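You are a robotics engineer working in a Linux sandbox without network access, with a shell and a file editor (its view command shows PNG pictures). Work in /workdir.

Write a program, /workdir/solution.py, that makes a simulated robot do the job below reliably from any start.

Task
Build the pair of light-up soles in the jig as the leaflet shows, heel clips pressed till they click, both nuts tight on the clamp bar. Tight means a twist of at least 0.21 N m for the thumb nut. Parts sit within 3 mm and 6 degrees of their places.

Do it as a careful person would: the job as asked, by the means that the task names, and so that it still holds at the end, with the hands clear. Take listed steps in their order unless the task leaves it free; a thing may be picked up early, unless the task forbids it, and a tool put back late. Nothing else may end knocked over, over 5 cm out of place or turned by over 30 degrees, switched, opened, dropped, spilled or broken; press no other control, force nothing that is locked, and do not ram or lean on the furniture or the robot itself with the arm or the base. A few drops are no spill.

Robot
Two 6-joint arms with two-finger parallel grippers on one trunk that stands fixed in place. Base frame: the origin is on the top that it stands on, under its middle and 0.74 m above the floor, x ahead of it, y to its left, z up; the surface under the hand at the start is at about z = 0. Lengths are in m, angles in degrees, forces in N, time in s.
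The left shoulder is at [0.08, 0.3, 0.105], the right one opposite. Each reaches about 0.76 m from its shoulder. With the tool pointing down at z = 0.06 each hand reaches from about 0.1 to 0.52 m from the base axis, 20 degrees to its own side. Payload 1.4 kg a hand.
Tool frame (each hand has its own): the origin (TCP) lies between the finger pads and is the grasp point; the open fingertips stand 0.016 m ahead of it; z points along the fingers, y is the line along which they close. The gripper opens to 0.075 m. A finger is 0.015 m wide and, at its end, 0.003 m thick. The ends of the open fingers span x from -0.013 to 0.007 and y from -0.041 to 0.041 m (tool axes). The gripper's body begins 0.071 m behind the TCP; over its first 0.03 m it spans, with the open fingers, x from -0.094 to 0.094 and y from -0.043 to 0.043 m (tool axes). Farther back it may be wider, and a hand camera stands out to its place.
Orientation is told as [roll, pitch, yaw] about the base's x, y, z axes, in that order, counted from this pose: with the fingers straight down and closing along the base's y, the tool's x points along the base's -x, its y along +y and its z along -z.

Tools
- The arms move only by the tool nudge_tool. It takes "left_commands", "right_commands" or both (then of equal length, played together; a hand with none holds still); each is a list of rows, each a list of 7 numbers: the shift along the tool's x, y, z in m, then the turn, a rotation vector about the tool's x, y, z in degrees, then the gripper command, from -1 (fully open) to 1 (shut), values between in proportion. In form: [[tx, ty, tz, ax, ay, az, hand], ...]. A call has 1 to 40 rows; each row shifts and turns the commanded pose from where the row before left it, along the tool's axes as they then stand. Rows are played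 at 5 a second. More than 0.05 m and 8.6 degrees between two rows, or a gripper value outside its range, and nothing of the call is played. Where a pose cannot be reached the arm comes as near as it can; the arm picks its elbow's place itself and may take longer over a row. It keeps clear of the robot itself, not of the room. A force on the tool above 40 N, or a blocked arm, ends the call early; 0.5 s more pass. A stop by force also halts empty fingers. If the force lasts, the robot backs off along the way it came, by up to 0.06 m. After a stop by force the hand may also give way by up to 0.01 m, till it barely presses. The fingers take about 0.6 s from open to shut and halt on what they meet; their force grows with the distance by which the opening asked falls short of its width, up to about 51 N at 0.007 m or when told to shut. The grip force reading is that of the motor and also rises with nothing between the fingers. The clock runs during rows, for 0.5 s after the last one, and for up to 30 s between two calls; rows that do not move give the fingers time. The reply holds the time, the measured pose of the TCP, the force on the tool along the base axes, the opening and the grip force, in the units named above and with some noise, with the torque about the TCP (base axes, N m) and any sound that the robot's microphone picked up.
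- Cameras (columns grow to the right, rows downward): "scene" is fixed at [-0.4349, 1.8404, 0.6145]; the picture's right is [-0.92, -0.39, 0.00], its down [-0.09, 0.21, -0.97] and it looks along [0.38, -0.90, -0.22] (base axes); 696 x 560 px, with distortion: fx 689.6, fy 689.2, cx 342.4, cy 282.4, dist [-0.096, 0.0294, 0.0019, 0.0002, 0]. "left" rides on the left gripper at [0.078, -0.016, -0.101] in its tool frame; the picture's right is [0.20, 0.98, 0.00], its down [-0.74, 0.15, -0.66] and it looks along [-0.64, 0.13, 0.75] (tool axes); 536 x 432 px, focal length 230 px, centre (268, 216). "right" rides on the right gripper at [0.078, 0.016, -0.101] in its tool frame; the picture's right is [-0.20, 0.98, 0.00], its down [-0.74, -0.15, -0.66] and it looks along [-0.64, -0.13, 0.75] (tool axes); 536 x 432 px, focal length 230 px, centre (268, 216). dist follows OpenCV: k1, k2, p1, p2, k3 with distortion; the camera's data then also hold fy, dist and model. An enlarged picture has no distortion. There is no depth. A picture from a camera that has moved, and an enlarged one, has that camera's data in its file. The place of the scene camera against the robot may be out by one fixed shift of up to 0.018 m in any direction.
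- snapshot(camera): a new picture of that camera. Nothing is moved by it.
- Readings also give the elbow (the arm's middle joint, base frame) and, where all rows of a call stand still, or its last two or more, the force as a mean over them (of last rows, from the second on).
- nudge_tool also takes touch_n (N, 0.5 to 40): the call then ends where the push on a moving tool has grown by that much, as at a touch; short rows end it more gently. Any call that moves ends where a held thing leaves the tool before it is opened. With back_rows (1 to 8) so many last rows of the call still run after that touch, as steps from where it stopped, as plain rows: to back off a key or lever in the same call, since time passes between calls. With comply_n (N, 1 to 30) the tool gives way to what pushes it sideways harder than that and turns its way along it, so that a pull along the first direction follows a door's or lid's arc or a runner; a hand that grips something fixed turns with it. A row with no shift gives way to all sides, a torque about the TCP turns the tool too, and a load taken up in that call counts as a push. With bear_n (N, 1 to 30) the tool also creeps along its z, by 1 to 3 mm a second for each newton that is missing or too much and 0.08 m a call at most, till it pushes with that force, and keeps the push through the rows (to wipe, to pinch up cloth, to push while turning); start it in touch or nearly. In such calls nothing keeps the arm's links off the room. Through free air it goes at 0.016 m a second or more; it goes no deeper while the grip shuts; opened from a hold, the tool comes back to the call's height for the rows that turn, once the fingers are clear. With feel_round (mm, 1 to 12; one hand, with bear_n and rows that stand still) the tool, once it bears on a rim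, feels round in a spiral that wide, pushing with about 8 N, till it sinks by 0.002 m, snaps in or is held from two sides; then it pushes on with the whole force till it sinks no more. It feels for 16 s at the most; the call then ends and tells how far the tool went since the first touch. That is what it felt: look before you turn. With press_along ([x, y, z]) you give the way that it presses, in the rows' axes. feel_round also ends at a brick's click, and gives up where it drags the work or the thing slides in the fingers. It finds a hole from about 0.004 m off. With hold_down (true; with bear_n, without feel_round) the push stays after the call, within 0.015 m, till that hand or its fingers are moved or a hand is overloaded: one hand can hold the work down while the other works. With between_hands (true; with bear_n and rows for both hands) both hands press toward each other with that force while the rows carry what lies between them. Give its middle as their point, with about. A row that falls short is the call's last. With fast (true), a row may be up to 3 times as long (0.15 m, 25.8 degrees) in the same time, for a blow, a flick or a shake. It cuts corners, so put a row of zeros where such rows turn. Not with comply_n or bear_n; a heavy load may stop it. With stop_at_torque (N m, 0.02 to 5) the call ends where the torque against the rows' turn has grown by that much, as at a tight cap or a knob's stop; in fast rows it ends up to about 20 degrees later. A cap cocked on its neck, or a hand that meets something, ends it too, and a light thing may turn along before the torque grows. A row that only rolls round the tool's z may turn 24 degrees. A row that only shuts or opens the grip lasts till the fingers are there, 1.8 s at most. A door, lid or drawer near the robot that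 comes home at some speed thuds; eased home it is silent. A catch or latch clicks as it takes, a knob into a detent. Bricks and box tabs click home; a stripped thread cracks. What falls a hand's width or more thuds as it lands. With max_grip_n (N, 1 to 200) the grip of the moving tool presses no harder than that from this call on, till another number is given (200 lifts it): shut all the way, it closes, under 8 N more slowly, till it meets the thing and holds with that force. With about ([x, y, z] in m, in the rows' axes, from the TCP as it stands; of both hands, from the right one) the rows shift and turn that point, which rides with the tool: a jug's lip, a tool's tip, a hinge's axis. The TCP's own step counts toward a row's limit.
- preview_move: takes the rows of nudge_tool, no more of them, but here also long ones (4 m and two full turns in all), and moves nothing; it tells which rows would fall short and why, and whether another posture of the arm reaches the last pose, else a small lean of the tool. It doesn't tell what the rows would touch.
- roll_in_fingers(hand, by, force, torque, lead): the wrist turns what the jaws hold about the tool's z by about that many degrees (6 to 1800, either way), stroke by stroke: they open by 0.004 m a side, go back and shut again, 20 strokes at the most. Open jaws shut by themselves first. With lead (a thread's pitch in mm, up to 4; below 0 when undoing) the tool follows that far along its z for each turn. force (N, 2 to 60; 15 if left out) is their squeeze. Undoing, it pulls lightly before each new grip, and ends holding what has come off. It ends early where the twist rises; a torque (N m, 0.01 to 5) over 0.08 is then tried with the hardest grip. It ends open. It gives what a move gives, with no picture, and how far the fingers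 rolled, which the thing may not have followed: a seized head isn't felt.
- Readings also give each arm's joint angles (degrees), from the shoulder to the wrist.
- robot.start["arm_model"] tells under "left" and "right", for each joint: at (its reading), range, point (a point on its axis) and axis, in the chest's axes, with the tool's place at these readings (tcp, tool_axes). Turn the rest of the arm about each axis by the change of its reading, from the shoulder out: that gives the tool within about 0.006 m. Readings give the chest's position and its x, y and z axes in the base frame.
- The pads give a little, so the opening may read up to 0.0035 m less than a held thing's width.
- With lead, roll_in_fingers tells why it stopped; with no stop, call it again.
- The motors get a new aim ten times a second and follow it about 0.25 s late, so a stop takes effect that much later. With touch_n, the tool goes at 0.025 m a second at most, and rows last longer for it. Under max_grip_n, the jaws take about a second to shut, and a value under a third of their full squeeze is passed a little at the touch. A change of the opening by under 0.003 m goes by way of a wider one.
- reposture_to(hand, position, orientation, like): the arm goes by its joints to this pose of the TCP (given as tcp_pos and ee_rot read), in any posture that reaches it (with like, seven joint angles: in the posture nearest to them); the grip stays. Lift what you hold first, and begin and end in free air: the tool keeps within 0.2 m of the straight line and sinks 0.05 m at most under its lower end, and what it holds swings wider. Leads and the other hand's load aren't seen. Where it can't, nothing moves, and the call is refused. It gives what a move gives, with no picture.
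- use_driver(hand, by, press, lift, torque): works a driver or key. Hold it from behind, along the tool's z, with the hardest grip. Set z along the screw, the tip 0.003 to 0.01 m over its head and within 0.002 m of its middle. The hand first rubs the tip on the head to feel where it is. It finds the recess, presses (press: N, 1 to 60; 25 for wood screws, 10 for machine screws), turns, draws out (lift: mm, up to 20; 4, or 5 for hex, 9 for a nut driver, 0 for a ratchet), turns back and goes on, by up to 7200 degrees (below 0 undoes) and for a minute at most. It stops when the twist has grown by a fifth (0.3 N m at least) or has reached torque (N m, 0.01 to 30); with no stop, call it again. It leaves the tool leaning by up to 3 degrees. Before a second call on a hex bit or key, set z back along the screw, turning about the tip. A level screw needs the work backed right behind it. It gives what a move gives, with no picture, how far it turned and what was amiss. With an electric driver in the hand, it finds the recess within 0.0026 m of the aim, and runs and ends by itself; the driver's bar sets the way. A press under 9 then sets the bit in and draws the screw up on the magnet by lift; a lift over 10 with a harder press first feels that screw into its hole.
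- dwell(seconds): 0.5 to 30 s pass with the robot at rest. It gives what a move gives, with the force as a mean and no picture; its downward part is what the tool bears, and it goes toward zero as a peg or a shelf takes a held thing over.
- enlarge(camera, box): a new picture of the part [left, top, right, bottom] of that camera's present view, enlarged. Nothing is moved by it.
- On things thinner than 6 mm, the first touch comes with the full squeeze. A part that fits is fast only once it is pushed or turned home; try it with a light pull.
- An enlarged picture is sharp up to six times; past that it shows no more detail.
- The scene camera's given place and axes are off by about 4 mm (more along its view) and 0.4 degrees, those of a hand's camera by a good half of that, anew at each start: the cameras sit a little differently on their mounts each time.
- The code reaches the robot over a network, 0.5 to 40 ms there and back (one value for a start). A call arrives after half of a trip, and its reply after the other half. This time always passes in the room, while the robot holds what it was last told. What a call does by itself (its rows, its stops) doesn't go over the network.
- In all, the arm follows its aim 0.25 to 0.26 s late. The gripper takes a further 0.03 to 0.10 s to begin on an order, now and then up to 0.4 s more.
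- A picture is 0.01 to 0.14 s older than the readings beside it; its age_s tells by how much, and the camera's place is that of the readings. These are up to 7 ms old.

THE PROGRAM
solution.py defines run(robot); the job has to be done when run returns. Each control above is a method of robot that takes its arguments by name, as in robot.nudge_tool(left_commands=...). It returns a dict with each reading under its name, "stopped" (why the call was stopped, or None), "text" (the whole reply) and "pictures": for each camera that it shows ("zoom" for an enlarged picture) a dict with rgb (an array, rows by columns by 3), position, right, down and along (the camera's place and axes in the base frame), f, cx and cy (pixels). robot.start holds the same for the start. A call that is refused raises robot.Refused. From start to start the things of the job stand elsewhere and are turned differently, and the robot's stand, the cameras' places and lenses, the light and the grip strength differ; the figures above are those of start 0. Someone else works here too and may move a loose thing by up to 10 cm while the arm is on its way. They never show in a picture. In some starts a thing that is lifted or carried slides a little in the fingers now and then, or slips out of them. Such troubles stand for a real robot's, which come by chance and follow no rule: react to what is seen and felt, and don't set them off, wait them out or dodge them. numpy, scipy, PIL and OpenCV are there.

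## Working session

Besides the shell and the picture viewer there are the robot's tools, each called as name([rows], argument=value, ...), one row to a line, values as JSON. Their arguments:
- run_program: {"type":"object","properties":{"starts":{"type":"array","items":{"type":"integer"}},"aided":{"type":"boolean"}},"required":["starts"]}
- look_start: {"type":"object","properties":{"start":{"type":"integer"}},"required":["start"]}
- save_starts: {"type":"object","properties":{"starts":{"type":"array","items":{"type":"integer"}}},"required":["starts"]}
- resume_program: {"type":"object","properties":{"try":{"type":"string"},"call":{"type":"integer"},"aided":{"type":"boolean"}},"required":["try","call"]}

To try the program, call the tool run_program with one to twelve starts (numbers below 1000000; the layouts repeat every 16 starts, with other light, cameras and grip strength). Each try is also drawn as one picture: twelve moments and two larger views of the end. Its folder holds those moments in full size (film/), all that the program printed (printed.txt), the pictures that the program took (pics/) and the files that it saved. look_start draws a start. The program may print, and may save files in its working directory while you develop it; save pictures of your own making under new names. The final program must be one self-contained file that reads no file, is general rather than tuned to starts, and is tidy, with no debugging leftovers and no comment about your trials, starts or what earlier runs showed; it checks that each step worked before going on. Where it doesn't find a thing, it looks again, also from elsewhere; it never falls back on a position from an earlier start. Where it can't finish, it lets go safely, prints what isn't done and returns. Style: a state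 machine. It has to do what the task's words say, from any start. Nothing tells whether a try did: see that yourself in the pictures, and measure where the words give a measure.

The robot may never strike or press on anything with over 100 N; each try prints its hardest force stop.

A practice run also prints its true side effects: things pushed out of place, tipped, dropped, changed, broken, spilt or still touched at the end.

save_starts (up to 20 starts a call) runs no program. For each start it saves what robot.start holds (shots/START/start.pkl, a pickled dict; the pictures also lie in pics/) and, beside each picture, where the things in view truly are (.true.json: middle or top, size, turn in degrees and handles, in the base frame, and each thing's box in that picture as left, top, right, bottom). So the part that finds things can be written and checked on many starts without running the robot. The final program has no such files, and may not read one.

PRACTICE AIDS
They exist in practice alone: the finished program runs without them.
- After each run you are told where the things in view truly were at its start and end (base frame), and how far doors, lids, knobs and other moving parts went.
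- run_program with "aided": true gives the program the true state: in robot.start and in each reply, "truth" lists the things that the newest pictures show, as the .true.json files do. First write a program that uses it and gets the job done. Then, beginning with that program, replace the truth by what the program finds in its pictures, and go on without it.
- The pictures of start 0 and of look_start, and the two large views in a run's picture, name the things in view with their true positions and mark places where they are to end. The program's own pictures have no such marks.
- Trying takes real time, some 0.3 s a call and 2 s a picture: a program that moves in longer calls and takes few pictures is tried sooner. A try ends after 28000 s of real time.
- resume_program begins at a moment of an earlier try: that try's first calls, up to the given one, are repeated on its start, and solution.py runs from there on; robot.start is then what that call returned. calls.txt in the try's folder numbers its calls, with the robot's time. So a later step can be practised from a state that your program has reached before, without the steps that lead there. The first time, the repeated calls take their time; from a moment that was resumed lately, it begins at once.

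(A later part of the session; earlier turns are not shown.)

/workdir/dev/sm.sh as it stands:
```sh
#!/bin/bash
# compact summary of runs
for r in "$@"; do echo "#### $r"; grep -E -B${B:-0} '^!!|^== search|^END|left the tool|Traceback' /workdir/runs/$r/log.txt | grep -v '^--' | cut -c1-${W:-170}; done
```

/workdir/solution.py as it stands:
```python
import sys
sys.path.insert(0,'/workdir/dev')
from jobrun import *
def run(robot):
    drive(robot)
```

```bash
cd /workdir; B=14 W=210 dev/sm.sh 037_start101 | sed -E 's/ +/ /g' | head -24; awk '/== approach \(.midsole/{f=1} /does not go in/{exit} f' runs/037_start104/log.txt | sed -E 's/ +/ /g' | grep -vE "heed" | tail -105 | head -62 | cut -c1-170
```

```text
#### 037_start101
 [204] l {'bear_n': 7} rel [ 0.51 -1.13 -0.27 -0.43 -0.39 0.14] F [ 0. -1.8 9.5] T 0.0 gap 59.3 
== check ('midsole', -1) [207] t=316 
 [209] gauge jig z1.5 sup 0.96 seen 1719 step [-0.45 0.06 -0.32 0.03 0.04 -0.11]
 [209] gauge midsole z4 sup 1.00 seen 1014 step [ 0.83 -0.74 0.1 -0.1 -0.02 0.21]
 [209] gauge midsole z0.4 sup 1.00 seen 1014 step [ 0.84 -0.72 0.09 -0.03 -0.02 0.2 ]
== choose ('light module', 1) [209] t=316 
== approach ('light module', 1) [209] t=316 0 left [ 284. 52. -165.] thing [590.02 494.6 0. 0. 0. 109.11] grasp [ 0. 0. 5.5 -7.33 27.35 29.4 ] gap 55.5
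 [213] spot n=1 sup 1.00 seen 114 step [-0.84 -1.73 -1.01 0.03 0.01 -0.63] 
== grip ('light module', 1) [213] t=326 
 [215] l {'heed': 0} at [586.2 499.73 19.74 -33.41 13.15 135.26] F [-0.5 -0.2 0.4] T 0.0 gap 55.3 
 [215] settled [ 0.32 -0.19 -1.66 -0.22 0.33 0.11]
 [217] l {'heed': 0} at [592.41 494.49 4.99 -33.6 12.46 134.97] F [-0.8 -0.7 0. ] T -0.03 gap 55.3 
 [217] settled [ 0.21 0.17 -0.51 0.25 -0.05 -0.06]
 [218] l {'max_grip_n': 200} at [592.71 494.5 5.49 -33.6 12.46 134.97] F [-1.1 0. -0.1] T -0.02 gap 27.0 
!! grip: the fingers missed the light module
== check ('heel clip', -1) [512] t=823 
 [514] gauge jig z1.5 sup 0.95 seen 2500 step [-0.42 -0.52 0.22 0.01 0.01 -0.09]
 [514] gauge midsole z0.4 sup 0.96 seen 948 step [-0.03 -0.05 0.25 -0.04 0.03 0.02]
 [514] gauge heel clip z4 sup 0.91 seen 434 step [ 0.02 0.18 0.02 -0.05 -0.12 0.48]
 [514] gauge heel clip z0.4 sup 0.90 seen 434 step [ 0. 0.2 0.03 -0. -0. 0.42]
== choose ('insole', 1) [514] t=823 
== approach ('insole', 1) [514] t=823 1 left final thing [145.28 682.46 18. 0. 0. 25.38] grasp [-18. 1.06 0. 0. 0. 0. ] gap 68.3
 [517] spot n=1 sup 1.00 seen 440 step [-0.36 0.03 0.18 0.11 -0.2 0.03] 
 [292] r {'bear_n': 4} rel [ 0.44 -0.28 -0.12 0.19 -0.26 -0.17] F [0.8 0.1 4.3] T -0.02 gap 59.3 
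== let_go ('midsole', 1) [292] t=319 
 [293] r {'bear_n': 7} rel [ 0.44 -0.28 -0.22 0.19 -0.26 -0.17] F [0.6 1. 5.8] T 0.03 gap 59.3 
== check ('midsole', 1) [296] t=325 
 [298] gauge jig z1.5 sup 0.96 seen 1501 step [-0.31 -0.22 0.3 0.04 0.02 0.04]
 [298] gauge midsole z4 sup 1.00 seen 992 step [ 0.52 -0.32 0.3 0.06 0.05 -0.07]
 [298] gauge midsole z0.4 sup 1.00 seen 992 step [ 0.55 -0.34 0.25 0.01 0.02 -0.07]
== choose ('midsole', -1) [298] t=325 
== approach ('midsole', -1) [298] t=325 -1 right final thing [ 231.02 -463.83 0. 0. 0. 0.67] grasp [-18. -1.06 10. 0. 0. 0. ] gap 75.0
 [301] spot n=1 sup 1.00 seen 1014 step [-0.08 0.47 -0.16 0.08 0.14 -0.05] 
== grip ('midsole', -1) [301] t=330 
 [303] settled [ 0.51 0.17 -1.17 0.02 -0.02 0.37]
 [304] settled [ 0.39 -0.45 -0.22 -0.18 -0.21 -0.03]
 [305] r {'max_grip_n': 200} at [ 213.29 -465.45 8.97 -0.07 -0.02 0.71] F [-0.1 0.2 1.7] T -0.04 gap 59.7 
== fit ('midsole', -1) [306] t=338 
 [309] load n=1 sup 0.95 seen 637 step [-0.67 -0.02 -0.27 0.44 0.26 0.21] 
 [309] gauge jig z1.5 sup 0.96 seen 1757 step [-0.58 1.31 -0.36 0.16 0.07 0.1 ]
 -> rel [ 0.14 -2.57 33.96 0.53 -0.04 0.11]
 [312] load n=1 sup 0.97 seen 639 step [ 0.06 -0.02 -0.01 -0.02 -0.03 0. ] 
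 [312] gauge jig z1.5 sup 0.95 seen 1533 step [ 0.26 -0.4 -0.04 -0.04 -0.01 -0.01]
 -> rel [ 0.44 0.18 13.72 0.16 0.14 0.12]
== insert ('midsole', -1) [312] t=345 
 [315] settled [ 0.28 -0.04 -0.01 0.05 -0.16 0.12]
 [316] r {'bear_n': 4} rel [ 0.61 -0.05 4.63 0.14 -0.36 0.12] F [-0.2 -0.4 1.4] T -0.01 gap 59.7 
 [317] r {'bear_n': 4} rel [ 0.12 -0.03 3.53 0.14 -0.36 0.22] F [ 0.5 -0.8 3.8] T -0.01 gap 59.2 
 [318] r {'bear_n': 4} rel [ 0.23 -0.16 2.23 0.14 -0.36 0.12] F [-0.9 -0.6 1.1] T 0.04 gap 59.2 
 [319] r {'bear_n': 4} rel [ 0.19 0.18 1.7 0.14 -0.26 0.22] F [ 0. -0.5 2.5] T 0.05 gap 59.2 
 [321] settled [ 0.06 0.37 1.08 0.05 -0.15 0.32]
 [323] load n=1 sup 1.00 seen 599 step [ 0.27 0.03 -0.32 0.04 -0.86 -0.02] 
 [323] gauge jig z1.5 sup 0.95 seen 1542 step [-0.22 0.24 0.02 0.01 0.02 -0.03]
 -> rel [ 0.7 0.3 14.06 0.07 -1.03 0.33]
 [326] settled [ 0.48 0.38 0.78 -0.09 -0.15 -0.07]
 [327] r {'bear_n': 4} rel [ 0.18 1.04 8.21 0. -0.35 -0.07] F [ 0.1 -0.2 2.8] T 0.02 gap 59.2 
 [328] r {'bear_n': 4} rel [ 0.16 1.25 7.99 0.2 -0.56 -0.27] F [-1.3 0. 3.4] T 0.03 gap 59.2 
 [329] r {'bear_n': 4} rel [ 0.25 1.29 7.99 0.3 -0.56 -0.27] F [ 0.5 -0.5 4.6] T -0.01 gap 59.2 
 [331] settled [-0.38 0.76 -0.63 0.02 0.05 0.03]
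 [333] load n=1 sup 0.97 seen 637 step [-0.12 0. 0.22 0.02 1.01 -0.01] 
 [333] gauge jig z1.5 sup 0.95 seen 1485 step [ 0.31 -0.49 -0.11 0.03 -0. 0. ]
 -> rel [-1.02 1.29 12.4 0.01 1.06 0.01]
 [336] settled [ 0.38 -0.04 0.51 -0.04 -0.02 0.21]
 [337] r {'bear_n': 4} rel [-1.45 -0.36 7.72 0.06 -0.02 0.21] F [0.5 1.4 3.4] T 0.0 gap 59.2 
 [338] r {'bear_n': 4} rel [-0.75 -0.36 3.58 -0.14 -0.42 -0.1 ] F [-0.8 -0.8 3.7] T -0.05 gap 59.3 
 [339] r {'bear_n': 4} rel [-0.65 -0.56 3.68 -0.14 -0.42 -0.1 ] F [-1. 0.2 2.4] T -0.02 gap 59.3 
 [341] settled [-0.23 -0.25 0.09 -0.03 0.18 0.31]
 [343] load n=1 sup 0.94 seen 673 step [-0.37 -0.03 0.67 -0.07 2.96 0.01] 
 [343] gauge jig z1.5 sup 0.95 seen 1501 step [ 0.3 -0.3 0.22 0.03 0.03 -0.16]
 -> rel [-1.32 0.13 12.62 -0.14 3.11 0.45]
 [346] settled [ 0.19 0.55 0.35 0.16 -0.06 0.06]
 [347] r {'bear_n': 4} rel [ 0.69 0.22 5.8 0.16 -0.17 -0.04] F [-0.9 -0.5 0.4] T 0.02 gap 59.3 
 [348] r {'bear_n': 4} rel [ 0.18 0.07 3.47 0.06 -0.07 -0.05] F [-1.3 0.1 4. ] T -0.06 gap 59.3 
 [349] r {'bear_n': 4} rel [ 0.38 -0.46 3.38 0.06 -0.07 -0.15] F [-2.2 -0.5 5. ] T 0.01 gap 59.3 
 [350] r {'bear_n': 4} rel [ 0.38 -0.36 3.38 0.06 -0.07 -0.15] F [-1.3 -1.5 4.2] T 0.01 gap 59.3 
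 [352] settled [ 1.09 0.21 0.52 -0.24 0.05 0.14]
 [354] load n=1 sup 0.99 seen 649 step [ 0.59 0.04 -0.66 0.04 -2.61 -0.05] 
 [354] gauge jig z1.5 sup 0.95 seen 1585 step [-0.59 0.75 0.16 -0.03 -0.05 0.2 ]
 -> rel [ 2.49 -0.48 13.47 -0.17 -2.51 -0.08]
 [357] settled [ 0.23 0.18 -0.17 0.01 -0.14 0.23]
 [358] r {'bear_n': 4} rel [ 2.62 0.23 7.81 0.01 -0.14 0.23] F [-1.2 -0.5 5.6] T -0.05 gap 59.3 
 [359] r {'bear_n': 4} rel [ 2.58 1.16 7.68 0.4 -0.35 0.13] F [-0.6 -1.1 5. ] T -0.01 gap 59.3 
 [360] r {'bear_n': 4} rel [ 2.68 0.96 7.68 0.4 -0.35 0.13] F [-0.1 -0.4 4.4] T -0.01 gap 59.3 
 [362] settled [ 0.57 -0.39 -0.49 -0.06 0.35 0.13]
 [364] load n=1 sup 0.95 seen 655 step [ 0.04 0.01 -0.04 -0.03 0.24 0. ] 
```

```bash
cd /workdir && ls && ls src dev bak && wc -l src/*.py && cat dev/build.sh && diff -r src bak/src8 && echo same
```

```text
bak
dev
pics
runs
shots
solution.py
src
start0
tmp
bak:
src1
src2
src3
src4
src5
src6
src7
src8

dev:
__pycache__
aimtest.py
an_bob.py
an_drift.py
an_fric.py
ba.py
ba_grp.py
ba_jig.py
ba_jig2.py
ba_parts.py
base.py
boot_jig.py
boot_parts.py
build.sh
colstat.py
data.py
devrun.py
ed.py
ev.py
exp.py
explore.py
fing0.py
fing1.py
h_late.py
h_spot.py
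harvest.py
ins.py
jobrun.py
kin.py
kinfit0.py
kinfit1.py
kinfit2.py
layouts.py
leaf.py
ls_truth.py
models0.py
mont.py
nutst.py
off.py
rect.py
showlog.py
sm.sh
sol_dev.py
st.py
t_aim.py
t_arm.py
t_cal.py
t_cal0.py
t_cal1.py
t_j.py
t_late.py
t_lean.py
t_map.py
t_map2.py
t_miss.py
t_plan.py
t_reach.py
t_sag.py
t_small.py
t_survey.py
t_sv.py
t_sv2.py
t_sv3.py
t_sv4.py
t_tip.py
t_why.py
t_x.py
tipsm.sh
v_load.py
v_spot.py
v_tr.py
x_bob.py
x_drop.py
x_feel.py
x_seat.py
x_tip.py

src:
a_geom.py
b_vision.py
c_models.py
d_arm.py
e_hand.py
f_scene.py
g_bench.py
h_plan.py
i_job.py
   120 src/a_geom.py
   459 src/b_vision.py
   178 src/c_models.py
   181 src/d_arm.py
   306 src/e_hand.py
   220 src/f_scene.py
   104 src/g_bench.py
   280 src/h_plan.py
   593 src/i_job.py
  2441 total
#!/bin/sh
cd /workdir && cat src/[a-j]*.py > solution.py && python3 -c "import ast;ast.parse(open('solution.py').read())" && wc -l solution.py
same
```

```bash
cd /workdir && cat src/i_job.py
```

```text
# ------------------------------------------------------------------------------------- the job

ORDER = ("outsole", "midsole", "light module", "gel pad", "arch shank", "heel clip", "insole",
         "clamp bar", "thumb nut")
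STEPS = [(name, side) for name in ORDER for side in ((0,) if name == "clamp bar" else (1, -1))]
# Heights over a part's seat (mm): where it meets the rim, and under which it has gone in.
ENTRY = {"outsole": (12, 1.5), "midsole": (8, 1.2), "light module": (12, 9.8), "gel pad": (12, 9.8),
         "arch shank": (12, 9.8), "heel clip": (8, 4), "insole": (4, 2.7),
         "clamp bar": (STUD_TOP - POST_TOP, 2), "thumb nut": (16, 11.5)}
SWAY = {"outsole": 1, "midsole": 1, "insole": 1, "clamp bar": 0.7}
SUPPORT = {"outsole": 0.9, "midsole": 0.9, "arch shank": 0.55, "thumb nut": 0.5}
TAMP_AT = {"outsole": (0, 0, 3), "midsole": (14, 0, 20), "insole": (10, 0, 4)}
GAUGED = ("outsole", "midsole", "clamp bar")
NUT_GAP = 43 * MM
TIGHT = 0.4
MOST_TRIES = 30
SURVEY = ((0.15, 0.11, range(75, -61, -45)), (0.23, 0.14, range(-60, 71, 26)),
          (0.33, 0.12, range(80, -61, -20)), (0.44, 0.15, range(-60, 81, 20)))
SECOND_SURVEY = ((0.18, 0.12, range(88, -61, -29)), (0.28, 0.11, range(-50, 91, 20)),
                 (0.39, 0.11, range(90, -51, -20)), (0.49, 0.12, range(-50, 71, 20)))


def stations_of(rings):
    return [(swing * DEG, reach, height) for reach, height, swings in rings for swing in swings]


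class Pecks:
    """Tracks where a seat may truly be, in the hand's axes, around the place where it is seen."""
    OFFSETS = np.stack(np.meshgrid(*[np.linspace(-4, 4, 25) * MM] * 2), -1).reshape(-1, 2)

    def __init__(self):
        self.belief = np.exp(-0.5 * np.sum((self.OFFSETS / [1.3 * MM, 1.1 * MM]) ** 2, 1))

    def chance(self, offset):
        return 0.8 * np.exp(-(np.linalg.norm(self.OFFSETS - offset, axis=1) / (1.3 * MM)) ** 4)

    def best(self):
        return max(self.OFFSETS, key=lambda offset: self.belief @ self.chance(offset))

    def rule_out(self, offset):
        self.belief *= 1 - self.chance(offset)


class Job:
    """The state machine. Each state is a method that returns the name of the next one."""

    def __init__(self, robot):
        self.robot, self.hands = robot, [Hand(robot, name) for name in HANDS]
        self.bench = self.main = self.planner = self.move = self.busy = self.lost = None
        self.built, self.tries, self.state = {}, collections.Counter(), "survey"
        self.misses, self.tamped = [], False

    def advance(self):
        """Runs the present state and gives the next one."""
        try:
            return getattr(self, self.state)()
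        except (Trouble, self.robot.Refused) as trouble:
            print(f"{self.state}: {trouble}")
            self.tries[self.step] += 1
            if self.state in ("give_up", "finish"):
                return None
            return "recover" if self.tries[self.step] < MOST_TRIES else "give_up"

    @property
    def step(self):
        return next((step for step in STEPS if step not in self.built), None)

    def seat_of(self, name, side):
        """What a part rests on, and the part's pose on it."""
        jig = self.bench.jig
        if name == "outsole":
            return jig, flat_pose(0, side * SLOT * MM, (PLATE_TOP + 0.3) * MM)
        if name == "clamp bar":
            return jig, flat_pose(STUD[0] * MM, 0, POST_TOP * MM, np.pi / 2)
        if name == "thumb nut":
            return jig, flat_pose(STUD[0] * MM, side * STUD[1] * MM, BAR_TOP * MM)
        if name == "midsole":
            return self.built["outsole", side], flat_pose(0, 0, 3.2 * MM)
        if name in POCKETS:
            place = (POCKETS[name][0], -0.5 * side, MIDSOLE_TOP - 12)
        else:
            place = (0, 0, MIDSOLE_TOP) if name == "insole" else (-66.2, -0.45 * side, MIDSOLE_TOP - 7.3)
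        return self.built["midsole", side], pose(None, np.array(place) * MM)

    # ------------------------------------------------------------------------------- moving about

    def park(self, hand):
        goal = hand.within_reach(hand.polar(60 * DEG, 0.2, 0.15))
        self.go(hand, goal) if self.bench else hand.travel(goal)

    def use(self, hand):
        """Gets the other hand out of the way."""
        if self.busy not in (None, hand):
            self.park(self.busy)
        self.busy = hand

    def go(self, hand, goal):
        """Takes the lowest way to a pose that keeps hand and load clear of everything."""
        chart, routes = self.bench.heights(hand.load, margin=12 * MM), []
        for height in np.array([45, 65, 85, 110]) * MM:
            start, end = hand.raised(hand.frame, height), hand.raised(goal, height)
            for route in ([start, end], [start, hand.drawn_in(start), hand.drawn_in(end), end]):
                routes.append((self.bench.headroom(chart, hand.swept(route)), route))
            if max(room for room, _ in routes) > 15 * MM:
                break
        route = max(routes, key=lambda entry: min(entry[0], 15 * MM))[1]
        hand.travel(*route, goal)

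    def back_off(self, hand, distance):
        hand.slide(hand.within_reach(hand.frame @ flat_pose(0, 0, distance)), pace=8 * MM)

    # ------------------------------------------------------------------------------------ looking

    def look(self, hand, points):
        view = hand.view()
        hand.enlarge(view, points)
        return view

    def sweep(self, hand, stations):
        """Takes a picture from each of some places over the bench."""
        views = []
        for station in stations:
            goal = hand.within_reach(hand.polar(*station))
            if not self.bench:
                hand.travel(goal, pace=40 * MM)
            elif self.bench.headroom(self.bench.heights(), apply(goal, hand.outline())) > 10 * MM:
                self.go(hand, goal)
            views.append(hand.view())
        return views

    def lookouts(self):
        """Hands, with places to look from: around a lost part first, then over the whole bench."""
        hands = self.hands
        if self.lost:
            hands = sorted(hands, key=lambda hand: self.lost.distance(hand.foot))
            x, y, _ = self.lost.frame[:3, 3] - hands[0].foot
            swing, reach = hands[0].side * np.arctan2(y, x), np.hypot(x, y)
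            for ahead, asides in ((0.0, [0]), (-0.08, [-0.07, 0.07]), (0.05, [0.08, -0.08])):
                yield hands[0], [(swing + aside / reach, np.clip(reach + ahead, 0.15, 0.49), 0.11)
                                 for aside in asides]
        for hand in hands:
            yield hand, stations_of(SECOND_SURVEY)

    def gauge_load(self, view):
        """Measures how the part sits in the fingers."""
        hand, to_camera = view.hand, inverse(view.hand.mount)
        fit = fit_with_care(view.pictures, [(hand.load.shape, to_camera @ hand.hold)], to_camera,
                            [5 * MM, 1 * MM, 1.2 * MM, 1 * DEG, 4 * DEG, 2 * DEG], 3 * MM,
                            shifts=[(slid, 0) for slid in (0, 3, -3, 6, -6, 9, -9)])
        if fit.support < 0.65:
            raise Trouble(f"the {hand.load.name} does not sit right in the fingers")
        hand.hold = hand.mount @ fit.frame @ hand.hold

    def gauge(self, view, things, doubt, reach, shifts=()):
        """Fits things in the jig as one, minding what hides them.

        Gives the fit and the pose in which the first of them is seen.
        """
        hand, to_camera = view.hand, inverse(view.camera)
        bodies = [(thing.shape, to_camera @ thing.frame) for thing in things]
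        others = [(other.shape, to_camera @ other.frame) for other in self.bench.things
                  if other not in (*things, hand.load) and other.distance(self.bench.jig.frame[:3, 3]) < 0.25]
        if hand.load:
            others.append((hand.load.shape, inverse(hand.mount) @ hand.hold))
        fit = fit_with_care(view.pictures, bodies, bodies[0][1],
                            np.array(doubt) * ([MM] * 3 + [DEG] * 3), reach, others, shifts)
        return fit, view.camera @ fit.frame

    def restack(self):
        for thing in self.built.values():
            thing.frame = thing.base.frame @ thing.seat

    def gauge_jig(self, view):
        """Measures where the jig stands as seen from here."""
        jig = self.bench.jig
        stack = [thing for thing in self.built.values() if thing.name in GAUGED]
        fit, frame = self.gauge(view, [jig] + stack, [3, 3, 1.5, 0.4, 0.4, 0.6], 5 * MM)
        if stack and self.move.base is jig:
            jig.frame = frame
            self.restack()
            fit, frame = self.gauge(view, [jig], [1.5, 1.5, 0.8, 0.2, 0.2, 0.3], 3 * MM)
        if fit.support < 0.6:
            raise Trouble("the jig does not look as it should")
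        seen = inverse(view.frame) @ frame
        view.hand.calibration.learn(view.joints, seen, fit.spread, 0.0, jig)
        jig.frame = view.frame @ seen
        self.restack()

    def gauge_part(self, view, thing):
        """Measures where a built-in part lies within its play."""
        fit, frame = self.gauge(view, [thing], [1.5, 1.5, 0.4, 0.2, 0.2, 1.5], 3 * MM)
        if fit.support < 0.6:
            raise Trouble(f"the {thing.name} in the jig does not look as it should")
        self.note_seat(thing, frame)

    def note_seat(self, thing, frame):
        thing.seat = laid_down(inverse(thing.base.frame) @ frame, thing.seat[2, 3])
        self.restack()

    def gauge_base(self, view):
        self.gauge_jig(view)
        if self.move.base.name == "midsole" and self.move.thing.name != "insole":
            self.gauge_part(view, self.move.base)

    def spot(self, view, thing):
        """Measures a loose part anew where it is expected. Tells whether it is there."""
        fit, seen = measure(view, thing, 5 * MM, NEARBY)
        if fit.support < 0.9 or not is_genuine(view, thing, seen):
            second = recognise(view, thing.name, thing.frame[:2, 3], 15 * MM, thing.frame[2, 3],
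                               True, [thing.form])
            if second and (second[1].support > fit.support or not is_genuine(view, thing, seen)):
                _, fit, seen = second
        if fit.support < 0.75 or not is_genuine(view, thing, seen):
            return False
        take_in(view, thing, fit, seen)
        view.hand.calibration.forget(thing)
        return True

    # --------------------------------------------------------------------------- states: fetching

    def survey(self):
        """Each hand looks the bench over, finds the parts and learns its own errors from them."""
        for hand in self.hands:
            self.park(hand)
        views, found = {}, {}
        for hand in self.hands:
            views[hand] = self.sweep(hand, stations_of(SURVEY))
            hand.travel(hand.drawn_in(hand.frame))
            self.park(hand)
            hand.find_mount(views[hand])
            found[hand] = take_stock(views[hand])
        jigs = [(thing.distance(hand.foot), i) for i, hand in enumerate(self.hands)
                for thing in found[hand] if thing.name == "jig"]
        if not jigs:
            raise Trouble("the jig is nowhere to be seen")
        self.main, helper = self.hands[min(jigs)[1]], self.hands[1 - min(jigs)[1]]
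        join_worlds(helper, found[helper], found[self.main])
        things = []
        sightings = [(thing.merit - thing.distance(hand.foot), thing)
                     for hand in self.hands for thing in found[hand]]
        for _, thing in sorted(sightings, key=lambda sighting: -sighting[0]):
            kin = [other for other in things if other.name == thing.name]
            if len(kin) < COUNTS[thing.name] and all(
                    other.distance(thing.frame[:3, 3]) > 25 * MM for other in kin):
                things.append(thing)
        self.bench = Bench(things, sum(views.values(), []))
        self.planner = Planner(self.bench, [self.main, helper], self.main)
        return "choose"

    def choose(self):
        """Picks the part for the next step and plans its move."""
        if self.step is None:
            return "finish"
        self.tries[self.step] += 1
        if self.tries[self.step] > MOST_TRIES:
            return "give_up"
        name, side = self.step
        base, seat = self.seat_of(name, side)
        place, self.move = base.frame @ seat, None
        loose = [thing for thing in self.bench.things if thing.serves_for(name, side) and not thing.base]
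        if self.lost or not loose:
            return "search"
        thing = min(loose, key=lambda thing: thing.distance(place[:3, 3]))
        if self.is_phantom(thing):
            self.lost = thing
            return "search"
        try:
            self.move = self.planner.plan(thing, place)
        except Trouble:
            self.miss(thing)
            raise
        self.move.base, self.move.seat = base, inverse(base.frame) @ self.move.goal
        return "approach"

    def miss(self, thing):
        self.misses.append(thing.frame[:3, 3])
        self.lost = thing

    def is_phantom(self, thing):
        """Whether the hands have come for a part in vain at this place before, and again."""
        return sum(thing.distance(miss) < 12 * MM for miss in self.misses) > 1

    def search(self):
        """Looks for a part that was moved, has slipped from the fingers or was overlooked."""
        name, side = self.step
        kin = [thing for thing in self.bench.things if thing.name == name and thing is not self.lost]
        apart = np.clip(SHAPES[name, forms_of(name)[0]].radius, 20 * MM, 40 * MM)
        for hand, stations in self.lookouts():
            self.use(hand)
            hand.opening = WIDE_OPEN
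            views, found = self.sweep(hand, stations), []
            for level in (0.0, STAND_TOP, 2 * STAND_TOP):
                found += find_all(views, name, 1, level, askew=True)
            for thing in found:
                hand.calibration.forget(thing)
            found = [thing for thing in found if thing.serves_for(name, side)
                     and self.bench.supports(thing) and not self.is_phantom(thing)
                     and all(other.distance(thing.frame[:3, 3]) > apart for other in kin)]
            if found:
                best = max(found, key=lambda thing: thing.merit + 0.05 * thing.lies_level)
                if self.lost:
                    self.bench.things.remove(self.lost)
                    if best.distance(self.lost.frame[:3, 3]) < 10 * MM:
                        best.failures = self.lost.failures
                self.bench.add(best)
                self.lost = None
                return "choose"
        self.misses.clear()
        self.tries[self.step] += MOST_TRIES // 3
        raise Trouble(f"the {name} is nowhere to be seen")

    def approach(self):
        """Goes over the part and measures where it lies now."""
        hand, thing, grasp = self.move.hand, self.move.thing, self.move.grasp
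        self.use(hand)
        hand.opening, expected = self.move.gap, thing.frame
        self.go(hand, hand.within_reach(self.move.grip_frame @ flat_pose(0, 0, 45 * MM)))
        if not self.spot(self.look(hand, thing.corners()), thing):
            thing.failures[hand.name, grasp.label] += 1
            self.miss(thing)
            return "search"
        shift = difference(expected, thing.frame)
        turned = wrap(shift[5], thing.shape.period)
        thing.frame = moved(thing.frame, [0, 0, 0, 0, 0, turned - shift[5]])
        as_planned = np.linalg.norm(shift[:3]) < 10 * MM and abs(turned) < 10 * DEG
        return "grip" if as_planned else "choose"

    def grip(self):
        hand, thing, grasp = self.move.hand, self.move.thing, self.move.grasp
        goal, slack = self.move.grip_frame, self.move.slack
        hand.slide(goal @ Planner.BACK_OFF)
        hand.settle(goal @ Planner.BACK_OFF, 1 * MM, 2 * MM, tries=3)
        hand.slide(goal, pace=6 * MM)
        hand.settle(goal, 1 * MM, 0.8 * MM, tries=3 if slack else 7)
        if thing.name == "insole" and goal[2, 3] < 8 * MM:
            hand.press(2)
        if hand.frame[2, 3] > goal[2, 3] + 3 * MM + slack:
            raise Trouble(f"the fingers did not get down beside the {thing.name}")
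        hand.shut()
        if not grasp.fits(hand.gap):
            if hand.gap < grasp.width:
                self.misses.append(thing.frame[:3, 3])
            raise Trouble(f"the fingers missed the {thing.name}")
        hand.load, hand.hold = thing, inverse(hand.frame) @ thing.frame
        hand.hold[1, 3] = inverse(grasp.frame)[1, 3]
        hand.slide(goal @ Planner.BACK_OFF, pace=8 * MM, rest=0)
        return "fit" if self.move.final else "ferry"

    def ferry(self):
        """Sets the part down on the bench, where it can be taken with a better grasp."""
        hand, thing = self.move.hand, self.move.thing
        goal = self.move.goal @ self.move.grasp.landing.frame
        self.go(hand, hand.raised(goal, 18 * MM))
        hand.slide(hand.raised(goal, 3 * MM), pace=6 * MM)
        hand.press(3)
        thing.frame, thing.lies_level = laid_down(hand.frame @ hand.hold), True
        thing.failures.clear()
        hand.release(self.move.gap)
        hand.slide(goal @ Planner.BACK_OFF)
        if self.move.grasp.landing is not self.move.grasp:
            self.lost = thing
        return "choose"

    # ---------------------------------------------------------------------------- states: fitting

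    @property
    def place(self):
        return self.move.base.frame @ self.move.seat

    def over_seat(self, height):
        """The pose of the hand that holds its load at a height over the seat."""
        return shifted(self.place, height * UP) @ inverse(self.main.hold)

    def take_aim(self):
        """Measures the load and its seat in one view."""
        hand = self.main
        view = self.look(hand, np.vstack([hand.load.corners(self.place),
                                          hand.load.corners(hand.frame @ hand.hold)]))
        self.gauge_load(view)
        self.gauge_base(view)

    def fit(self):
        """Brings the part over its seat and takes aim, once from afar and once from close by."""
        hand, entry = self.main, ENTRY[self.move.thing.name][0] * MM
        self.go(hand, hand.within_reach(self.over_seat(entry + 25 * MM)))
        self.take_aim()
        hand.slide(hand.within_reach(self.over_seat(entry + 5 * MM)), pace=6 * MM, rest=2)
        self.take_aim()
        hand.sounds, self.tamped = "", hand.load.name in ("heel clip", "clamp bar", "thumb nut")
        return "insert"

    def is_in(self):
        """Whether the part is past the rim, or the fingertips are down on what it is to lie on."""
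        height = difference(self.over_seat(0), self.main.frame)[2]
        return height < max(ENTRY[self.move.thing.name][1] * MM, self.main.hold[2, 3] + 1.2 * MM)

    def insert(self):
        """Sets the part down on its seat; if it stays on the rim, lifts it and aims anew."""
        hand, name, pecks = self.main, self.move.thing.name, Pecks()
        entry = ENTRY[name][0] * MM
        for _ in range(10):
            goal = self.over_seat(entry + 2 * MM) @ flat_pose(*pecks.best())
            hand.settle(goal, 0.4 * MM, 1.2 * MM, 0.3 * DEG)
            hand.press(4)
            pecks.rule_out((inverse(self.over_seat(entry)) @ hand.frame)[:2, 3])
            if not self.is_in():
                hand.wiggle(3 * MM, SWAY.get(name, 2) * DEG, 4)
                hand.press(4)
            if self.is_in():
                return {"heel clip": "snap", "thumb nut": "screw"}.get(name, "let_go")
            rise = difference(hand.frame, self.over_seat(entry + 6 * MM))[2]
            hand.slide(shifted(hand.frame, rise * UP), pace=4 * MM)
            hand.settle(self.over_seat(entry + 5 * MM), 1.2 * MM, 1.2 * MM, 0.6 * DEG, tries=2)
            self.take_aim()
        raise Trouble(f"the {name} does not go in")

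    def snap(self):
        """Presses a heel clip harder and harder till it is heard to click."""
        hand = self.main
        for force in (8, 13, 18, 24):
            hand.press(force)
            if "snap" in hand.sounds or "click" in hand.sounds:
                return "let_go"
        hand.load.form, hand.load.shape = "on its head", SHAPES["heel clip", "on its head"]
        raise Trouble("the heel clip does not click; it may be upside down")

    def let_go(self):
        hand = self.main
        hand.press(7)
        above = self.over_seat(45 * MM)
        self.move.thing.frame = self.place
        if hand.load.name == "outsole":
            self.bench.jig.shape = jig_shape(bare_slots=(-1,) if hand.load.form > 0 else ())
        hand.release(hand.gap + (20 if hand.load.name == "insole" else 9) * MM)
        hand.slide(hand.within_reach(above), rest=2)
        return "check"

    def take_nut(self, force):
        """Rolls back over the nut and grips it. Gives its axis and the yaw that ends the stroke."""
        hand, centre = self.main, self.place[:3, 3] + 8 * MM * UP
        yaws = hand.facing + np.arange(100, -101, -5) * DEG
        room = hand.calibration.room(np.array([flat_pose(*centre, yaw) for yaw in yaws]))
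        yaws = yaws[room > min(2 * DEG, np.median(room) - 1 * DEG)]
        yaws = max(np.split(yaws, np.flatnonzero(np.diff(yaws) < -6 * DEG) + 1), key=len)
        hand.roll_to(yaws[0], centre, 18 * DEG, fast=True)
        hand.settle(flat_pose(*centre, yaws[0]), 1.5 * MM, 1.5 * MM, 1.5 * DEG, tries=2)
        hand.shut(force)
        if not self.move.grasp.fits(hand.gap):
            raise Trouble("the thumb nut is not on its stud")
        return centre, yaws[-1]

    def screw(self):
        """Runs the nut down its stud, stroke by stroke, till it meets the bar."""
        hand, turned = self.main, 0.0
        if hand.load:
            hand.load.frame, self.move.on_stud = self.place, True
            hand.release(NUT_GAP)
        while turned < 10 * 360 * DEG:
            centre, end = self.take_nut(28)
            turned += max(wrap(yaw_of(hand.frame) - end - np.pi) + np.pi, 30 * DEG)
            stopped = hand.roll_to(end, centre, 14 * DEG, fast=True, stop_at_torque=0.12)
            self.open_off_nut()
            if stopped:
                return "tighten"
        raise Trouble("the thumb nut does not run down")

    def open_off_nut(self):
        if not self.move.grasp.fits(self.main.gap):
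            raise Trouble("the fingers slid off the thumb nut")
        self.main.open(NUT_GAP)

    def tighten(self):
        """Turns the nut on with the hardest grip till it answers twice with enough twist."""
        hand, twists = self.main, [0.0, 0.0]
        self.take_nut(200)
        while min(twists[-2:]) < TIGHT and len(twists) < 40 and self.move.grasp.fits(hand.gap):
            hand.play([hand.aim @ flat_pose(0, 0, 0, -1.5 * DEG)], rest=2, max_grip_n=200)
            twists.append(hand.twist)
        self.open_off_nut()
        if min(twists[-2:]) < TIGHT:
            self.tries[self.step] += 1
            return "screw" if self.tries[self.step] < MOST_TRIES else "give_up"
        self.back_off(hand, 40 * MM)
        return "check"

    def find_nut(self):
        """Looks whether a nut that the fingers have lost is still on its stud."""
        hand, nut = self.main, self.move.thing
        above = flat_pose(*self.place[:3, 3] + 50 * MM * UP, hand.facing)
        hand.slide(hand.within_reach(above), rest=2)
        view = self.look(hand, nut.corners(self.place))
        self.gauge_base(view)
        nut.frame = shifted(self.place, 4 * MM * UP)
        if self.gauge(view, [nut], [1, 1, 4, 1, 1, 1], 5 * MM)[0].support < 0.6:
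            self.lost, self.move = nut, None
            return "search"
        goal = flat_pose(*self.place[:3, 3] + 8 * MM * UP, hand.facing)
        hand.slide(goal @ Planner.BACK_OFF)
        hand.settle(goal @ Planner.BACK_OFF, 1.5 * MM, 2 * MM, 1.5 * DEG)
        hand.slide(goal, pace=6 * MM)
        return "screw"

    def check(self):
        """Looks whether the part has come to lie in its place."""
        hand, thing = self.main, self.move.thing
        view = self.look(hand, thing.corners())
        self.gauge_base(view)
        thing.frame = self.place
        self.gauge(view, [thing], [2, 2, 4, 4, 4, 3], 3 * MM)
        fit, frame = self.gauge(view, [thing], [1.5, 1.5, 0.4, 0.2, 0.2, 1.5], 3 * MM)
        miss = difference(self.place, frame)
        if fit.support < SUPPORT.get(thing.name, 0.8) or np.linalg.norm(miss[:2]) > 2.6 * MM:
            if self.tamped:
                raise Trouble(f"the {thing.name} does not sit in its place")
            return "tamp"
        thing.base, thing.seat, thing.lies_level = self.move.base, self.move.seat, False
        self.built[self.step], self.misses = thing, []
        if thing.name in GAUGED:
            self.note_seat(thing, frame)
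        return "choose"

    def tamp(self):
        """Presses a part that stands proud home with the shut fingertips."""
        hand, thing = self.main, self.move.thing
        self.tamped, hand.opening = True, 4 * MM
        above = hand.frame
        point = apply(self.place, np.array(TAMP_AT.get(thing.name, (0, 0, 12))) * MM)
        goal = pose(self.over_seat(0)[:3, :3], point + 14 * MM * UP)
        hand.slide(shifted(goal, 12 * MM * UP), goal, pace=6 * MM)
        hand.settle(goal, 1 * MM, 2 * MM, tries=2)
        hand.press(5)
        hand.wiggle(2 * MM, 0, 5)
        hand.opening = self.move.gap
        hand.slide(goal, above, rest=2)
        return "check"

    # --------------------------------------------------------------------------- states: setbacks

    def recover(self):
        """Backs off after a setback; a part that is still held goes to a free spot."""
        hand, move = self.busy, self.move
        if not self.bench:
            return "survey"
        if not move:
            return "choose"
        if move.on_stud:
            hand.open(NUT_GAP)
            self.back_off(hand, 35 * MM)
            return "find_nut"
        move.thing.failures[hand.name, move.grasp.label] += 1
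        if hand.load and move.grasp.fits(hand.gap):
            self.back_off(hand, 25 * MM)
            self.planner.set_down([move], move.onward)
            return "ferry"
        if hand.load:
            move.thing.frame = laid_down(hand.frame @ hand.hold)
            self.lost, hand.load = move.thing, None
        move.thing.lies_level &= move.thing.frame[2, 3] == level_of(move.thing.name, move.thing.frame)
        self.move = None
        hand.open(move.gap)
        self.back_off(hand, 30 * MM)
        return "choose"

    def give_up(self):
        """Sets down what is held and says what is left undone."""
        undone = [{1: "left ", -1: "right ", 0: ""}[side] + name
                  for name, side in STEPS if (name, side) not in self.built]
        print("Not done: " + ", ".join(undone))
        hand = self.busy
        if hand and hand.load:
            try:
                if self.recover() == "ferry":
                    self.ferry()
            except (Trouble, self.robot.Refused):
                hand.press(3)
                hand.release(hand.gap + 9 * MM)
        elif hand and hand.opening < hand.gap - 1 * MM:
            hand.open(hand.gap + 9 * MM)
        return "finish"

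    def finish(self):
        if self.busy:
            self.park(self.busy)
        if self.step is None:
            print("Both soles are built and clamped.")


def run(robot):
    job = Job(robot)
    while job.state:
        job.state = job.advance()
```

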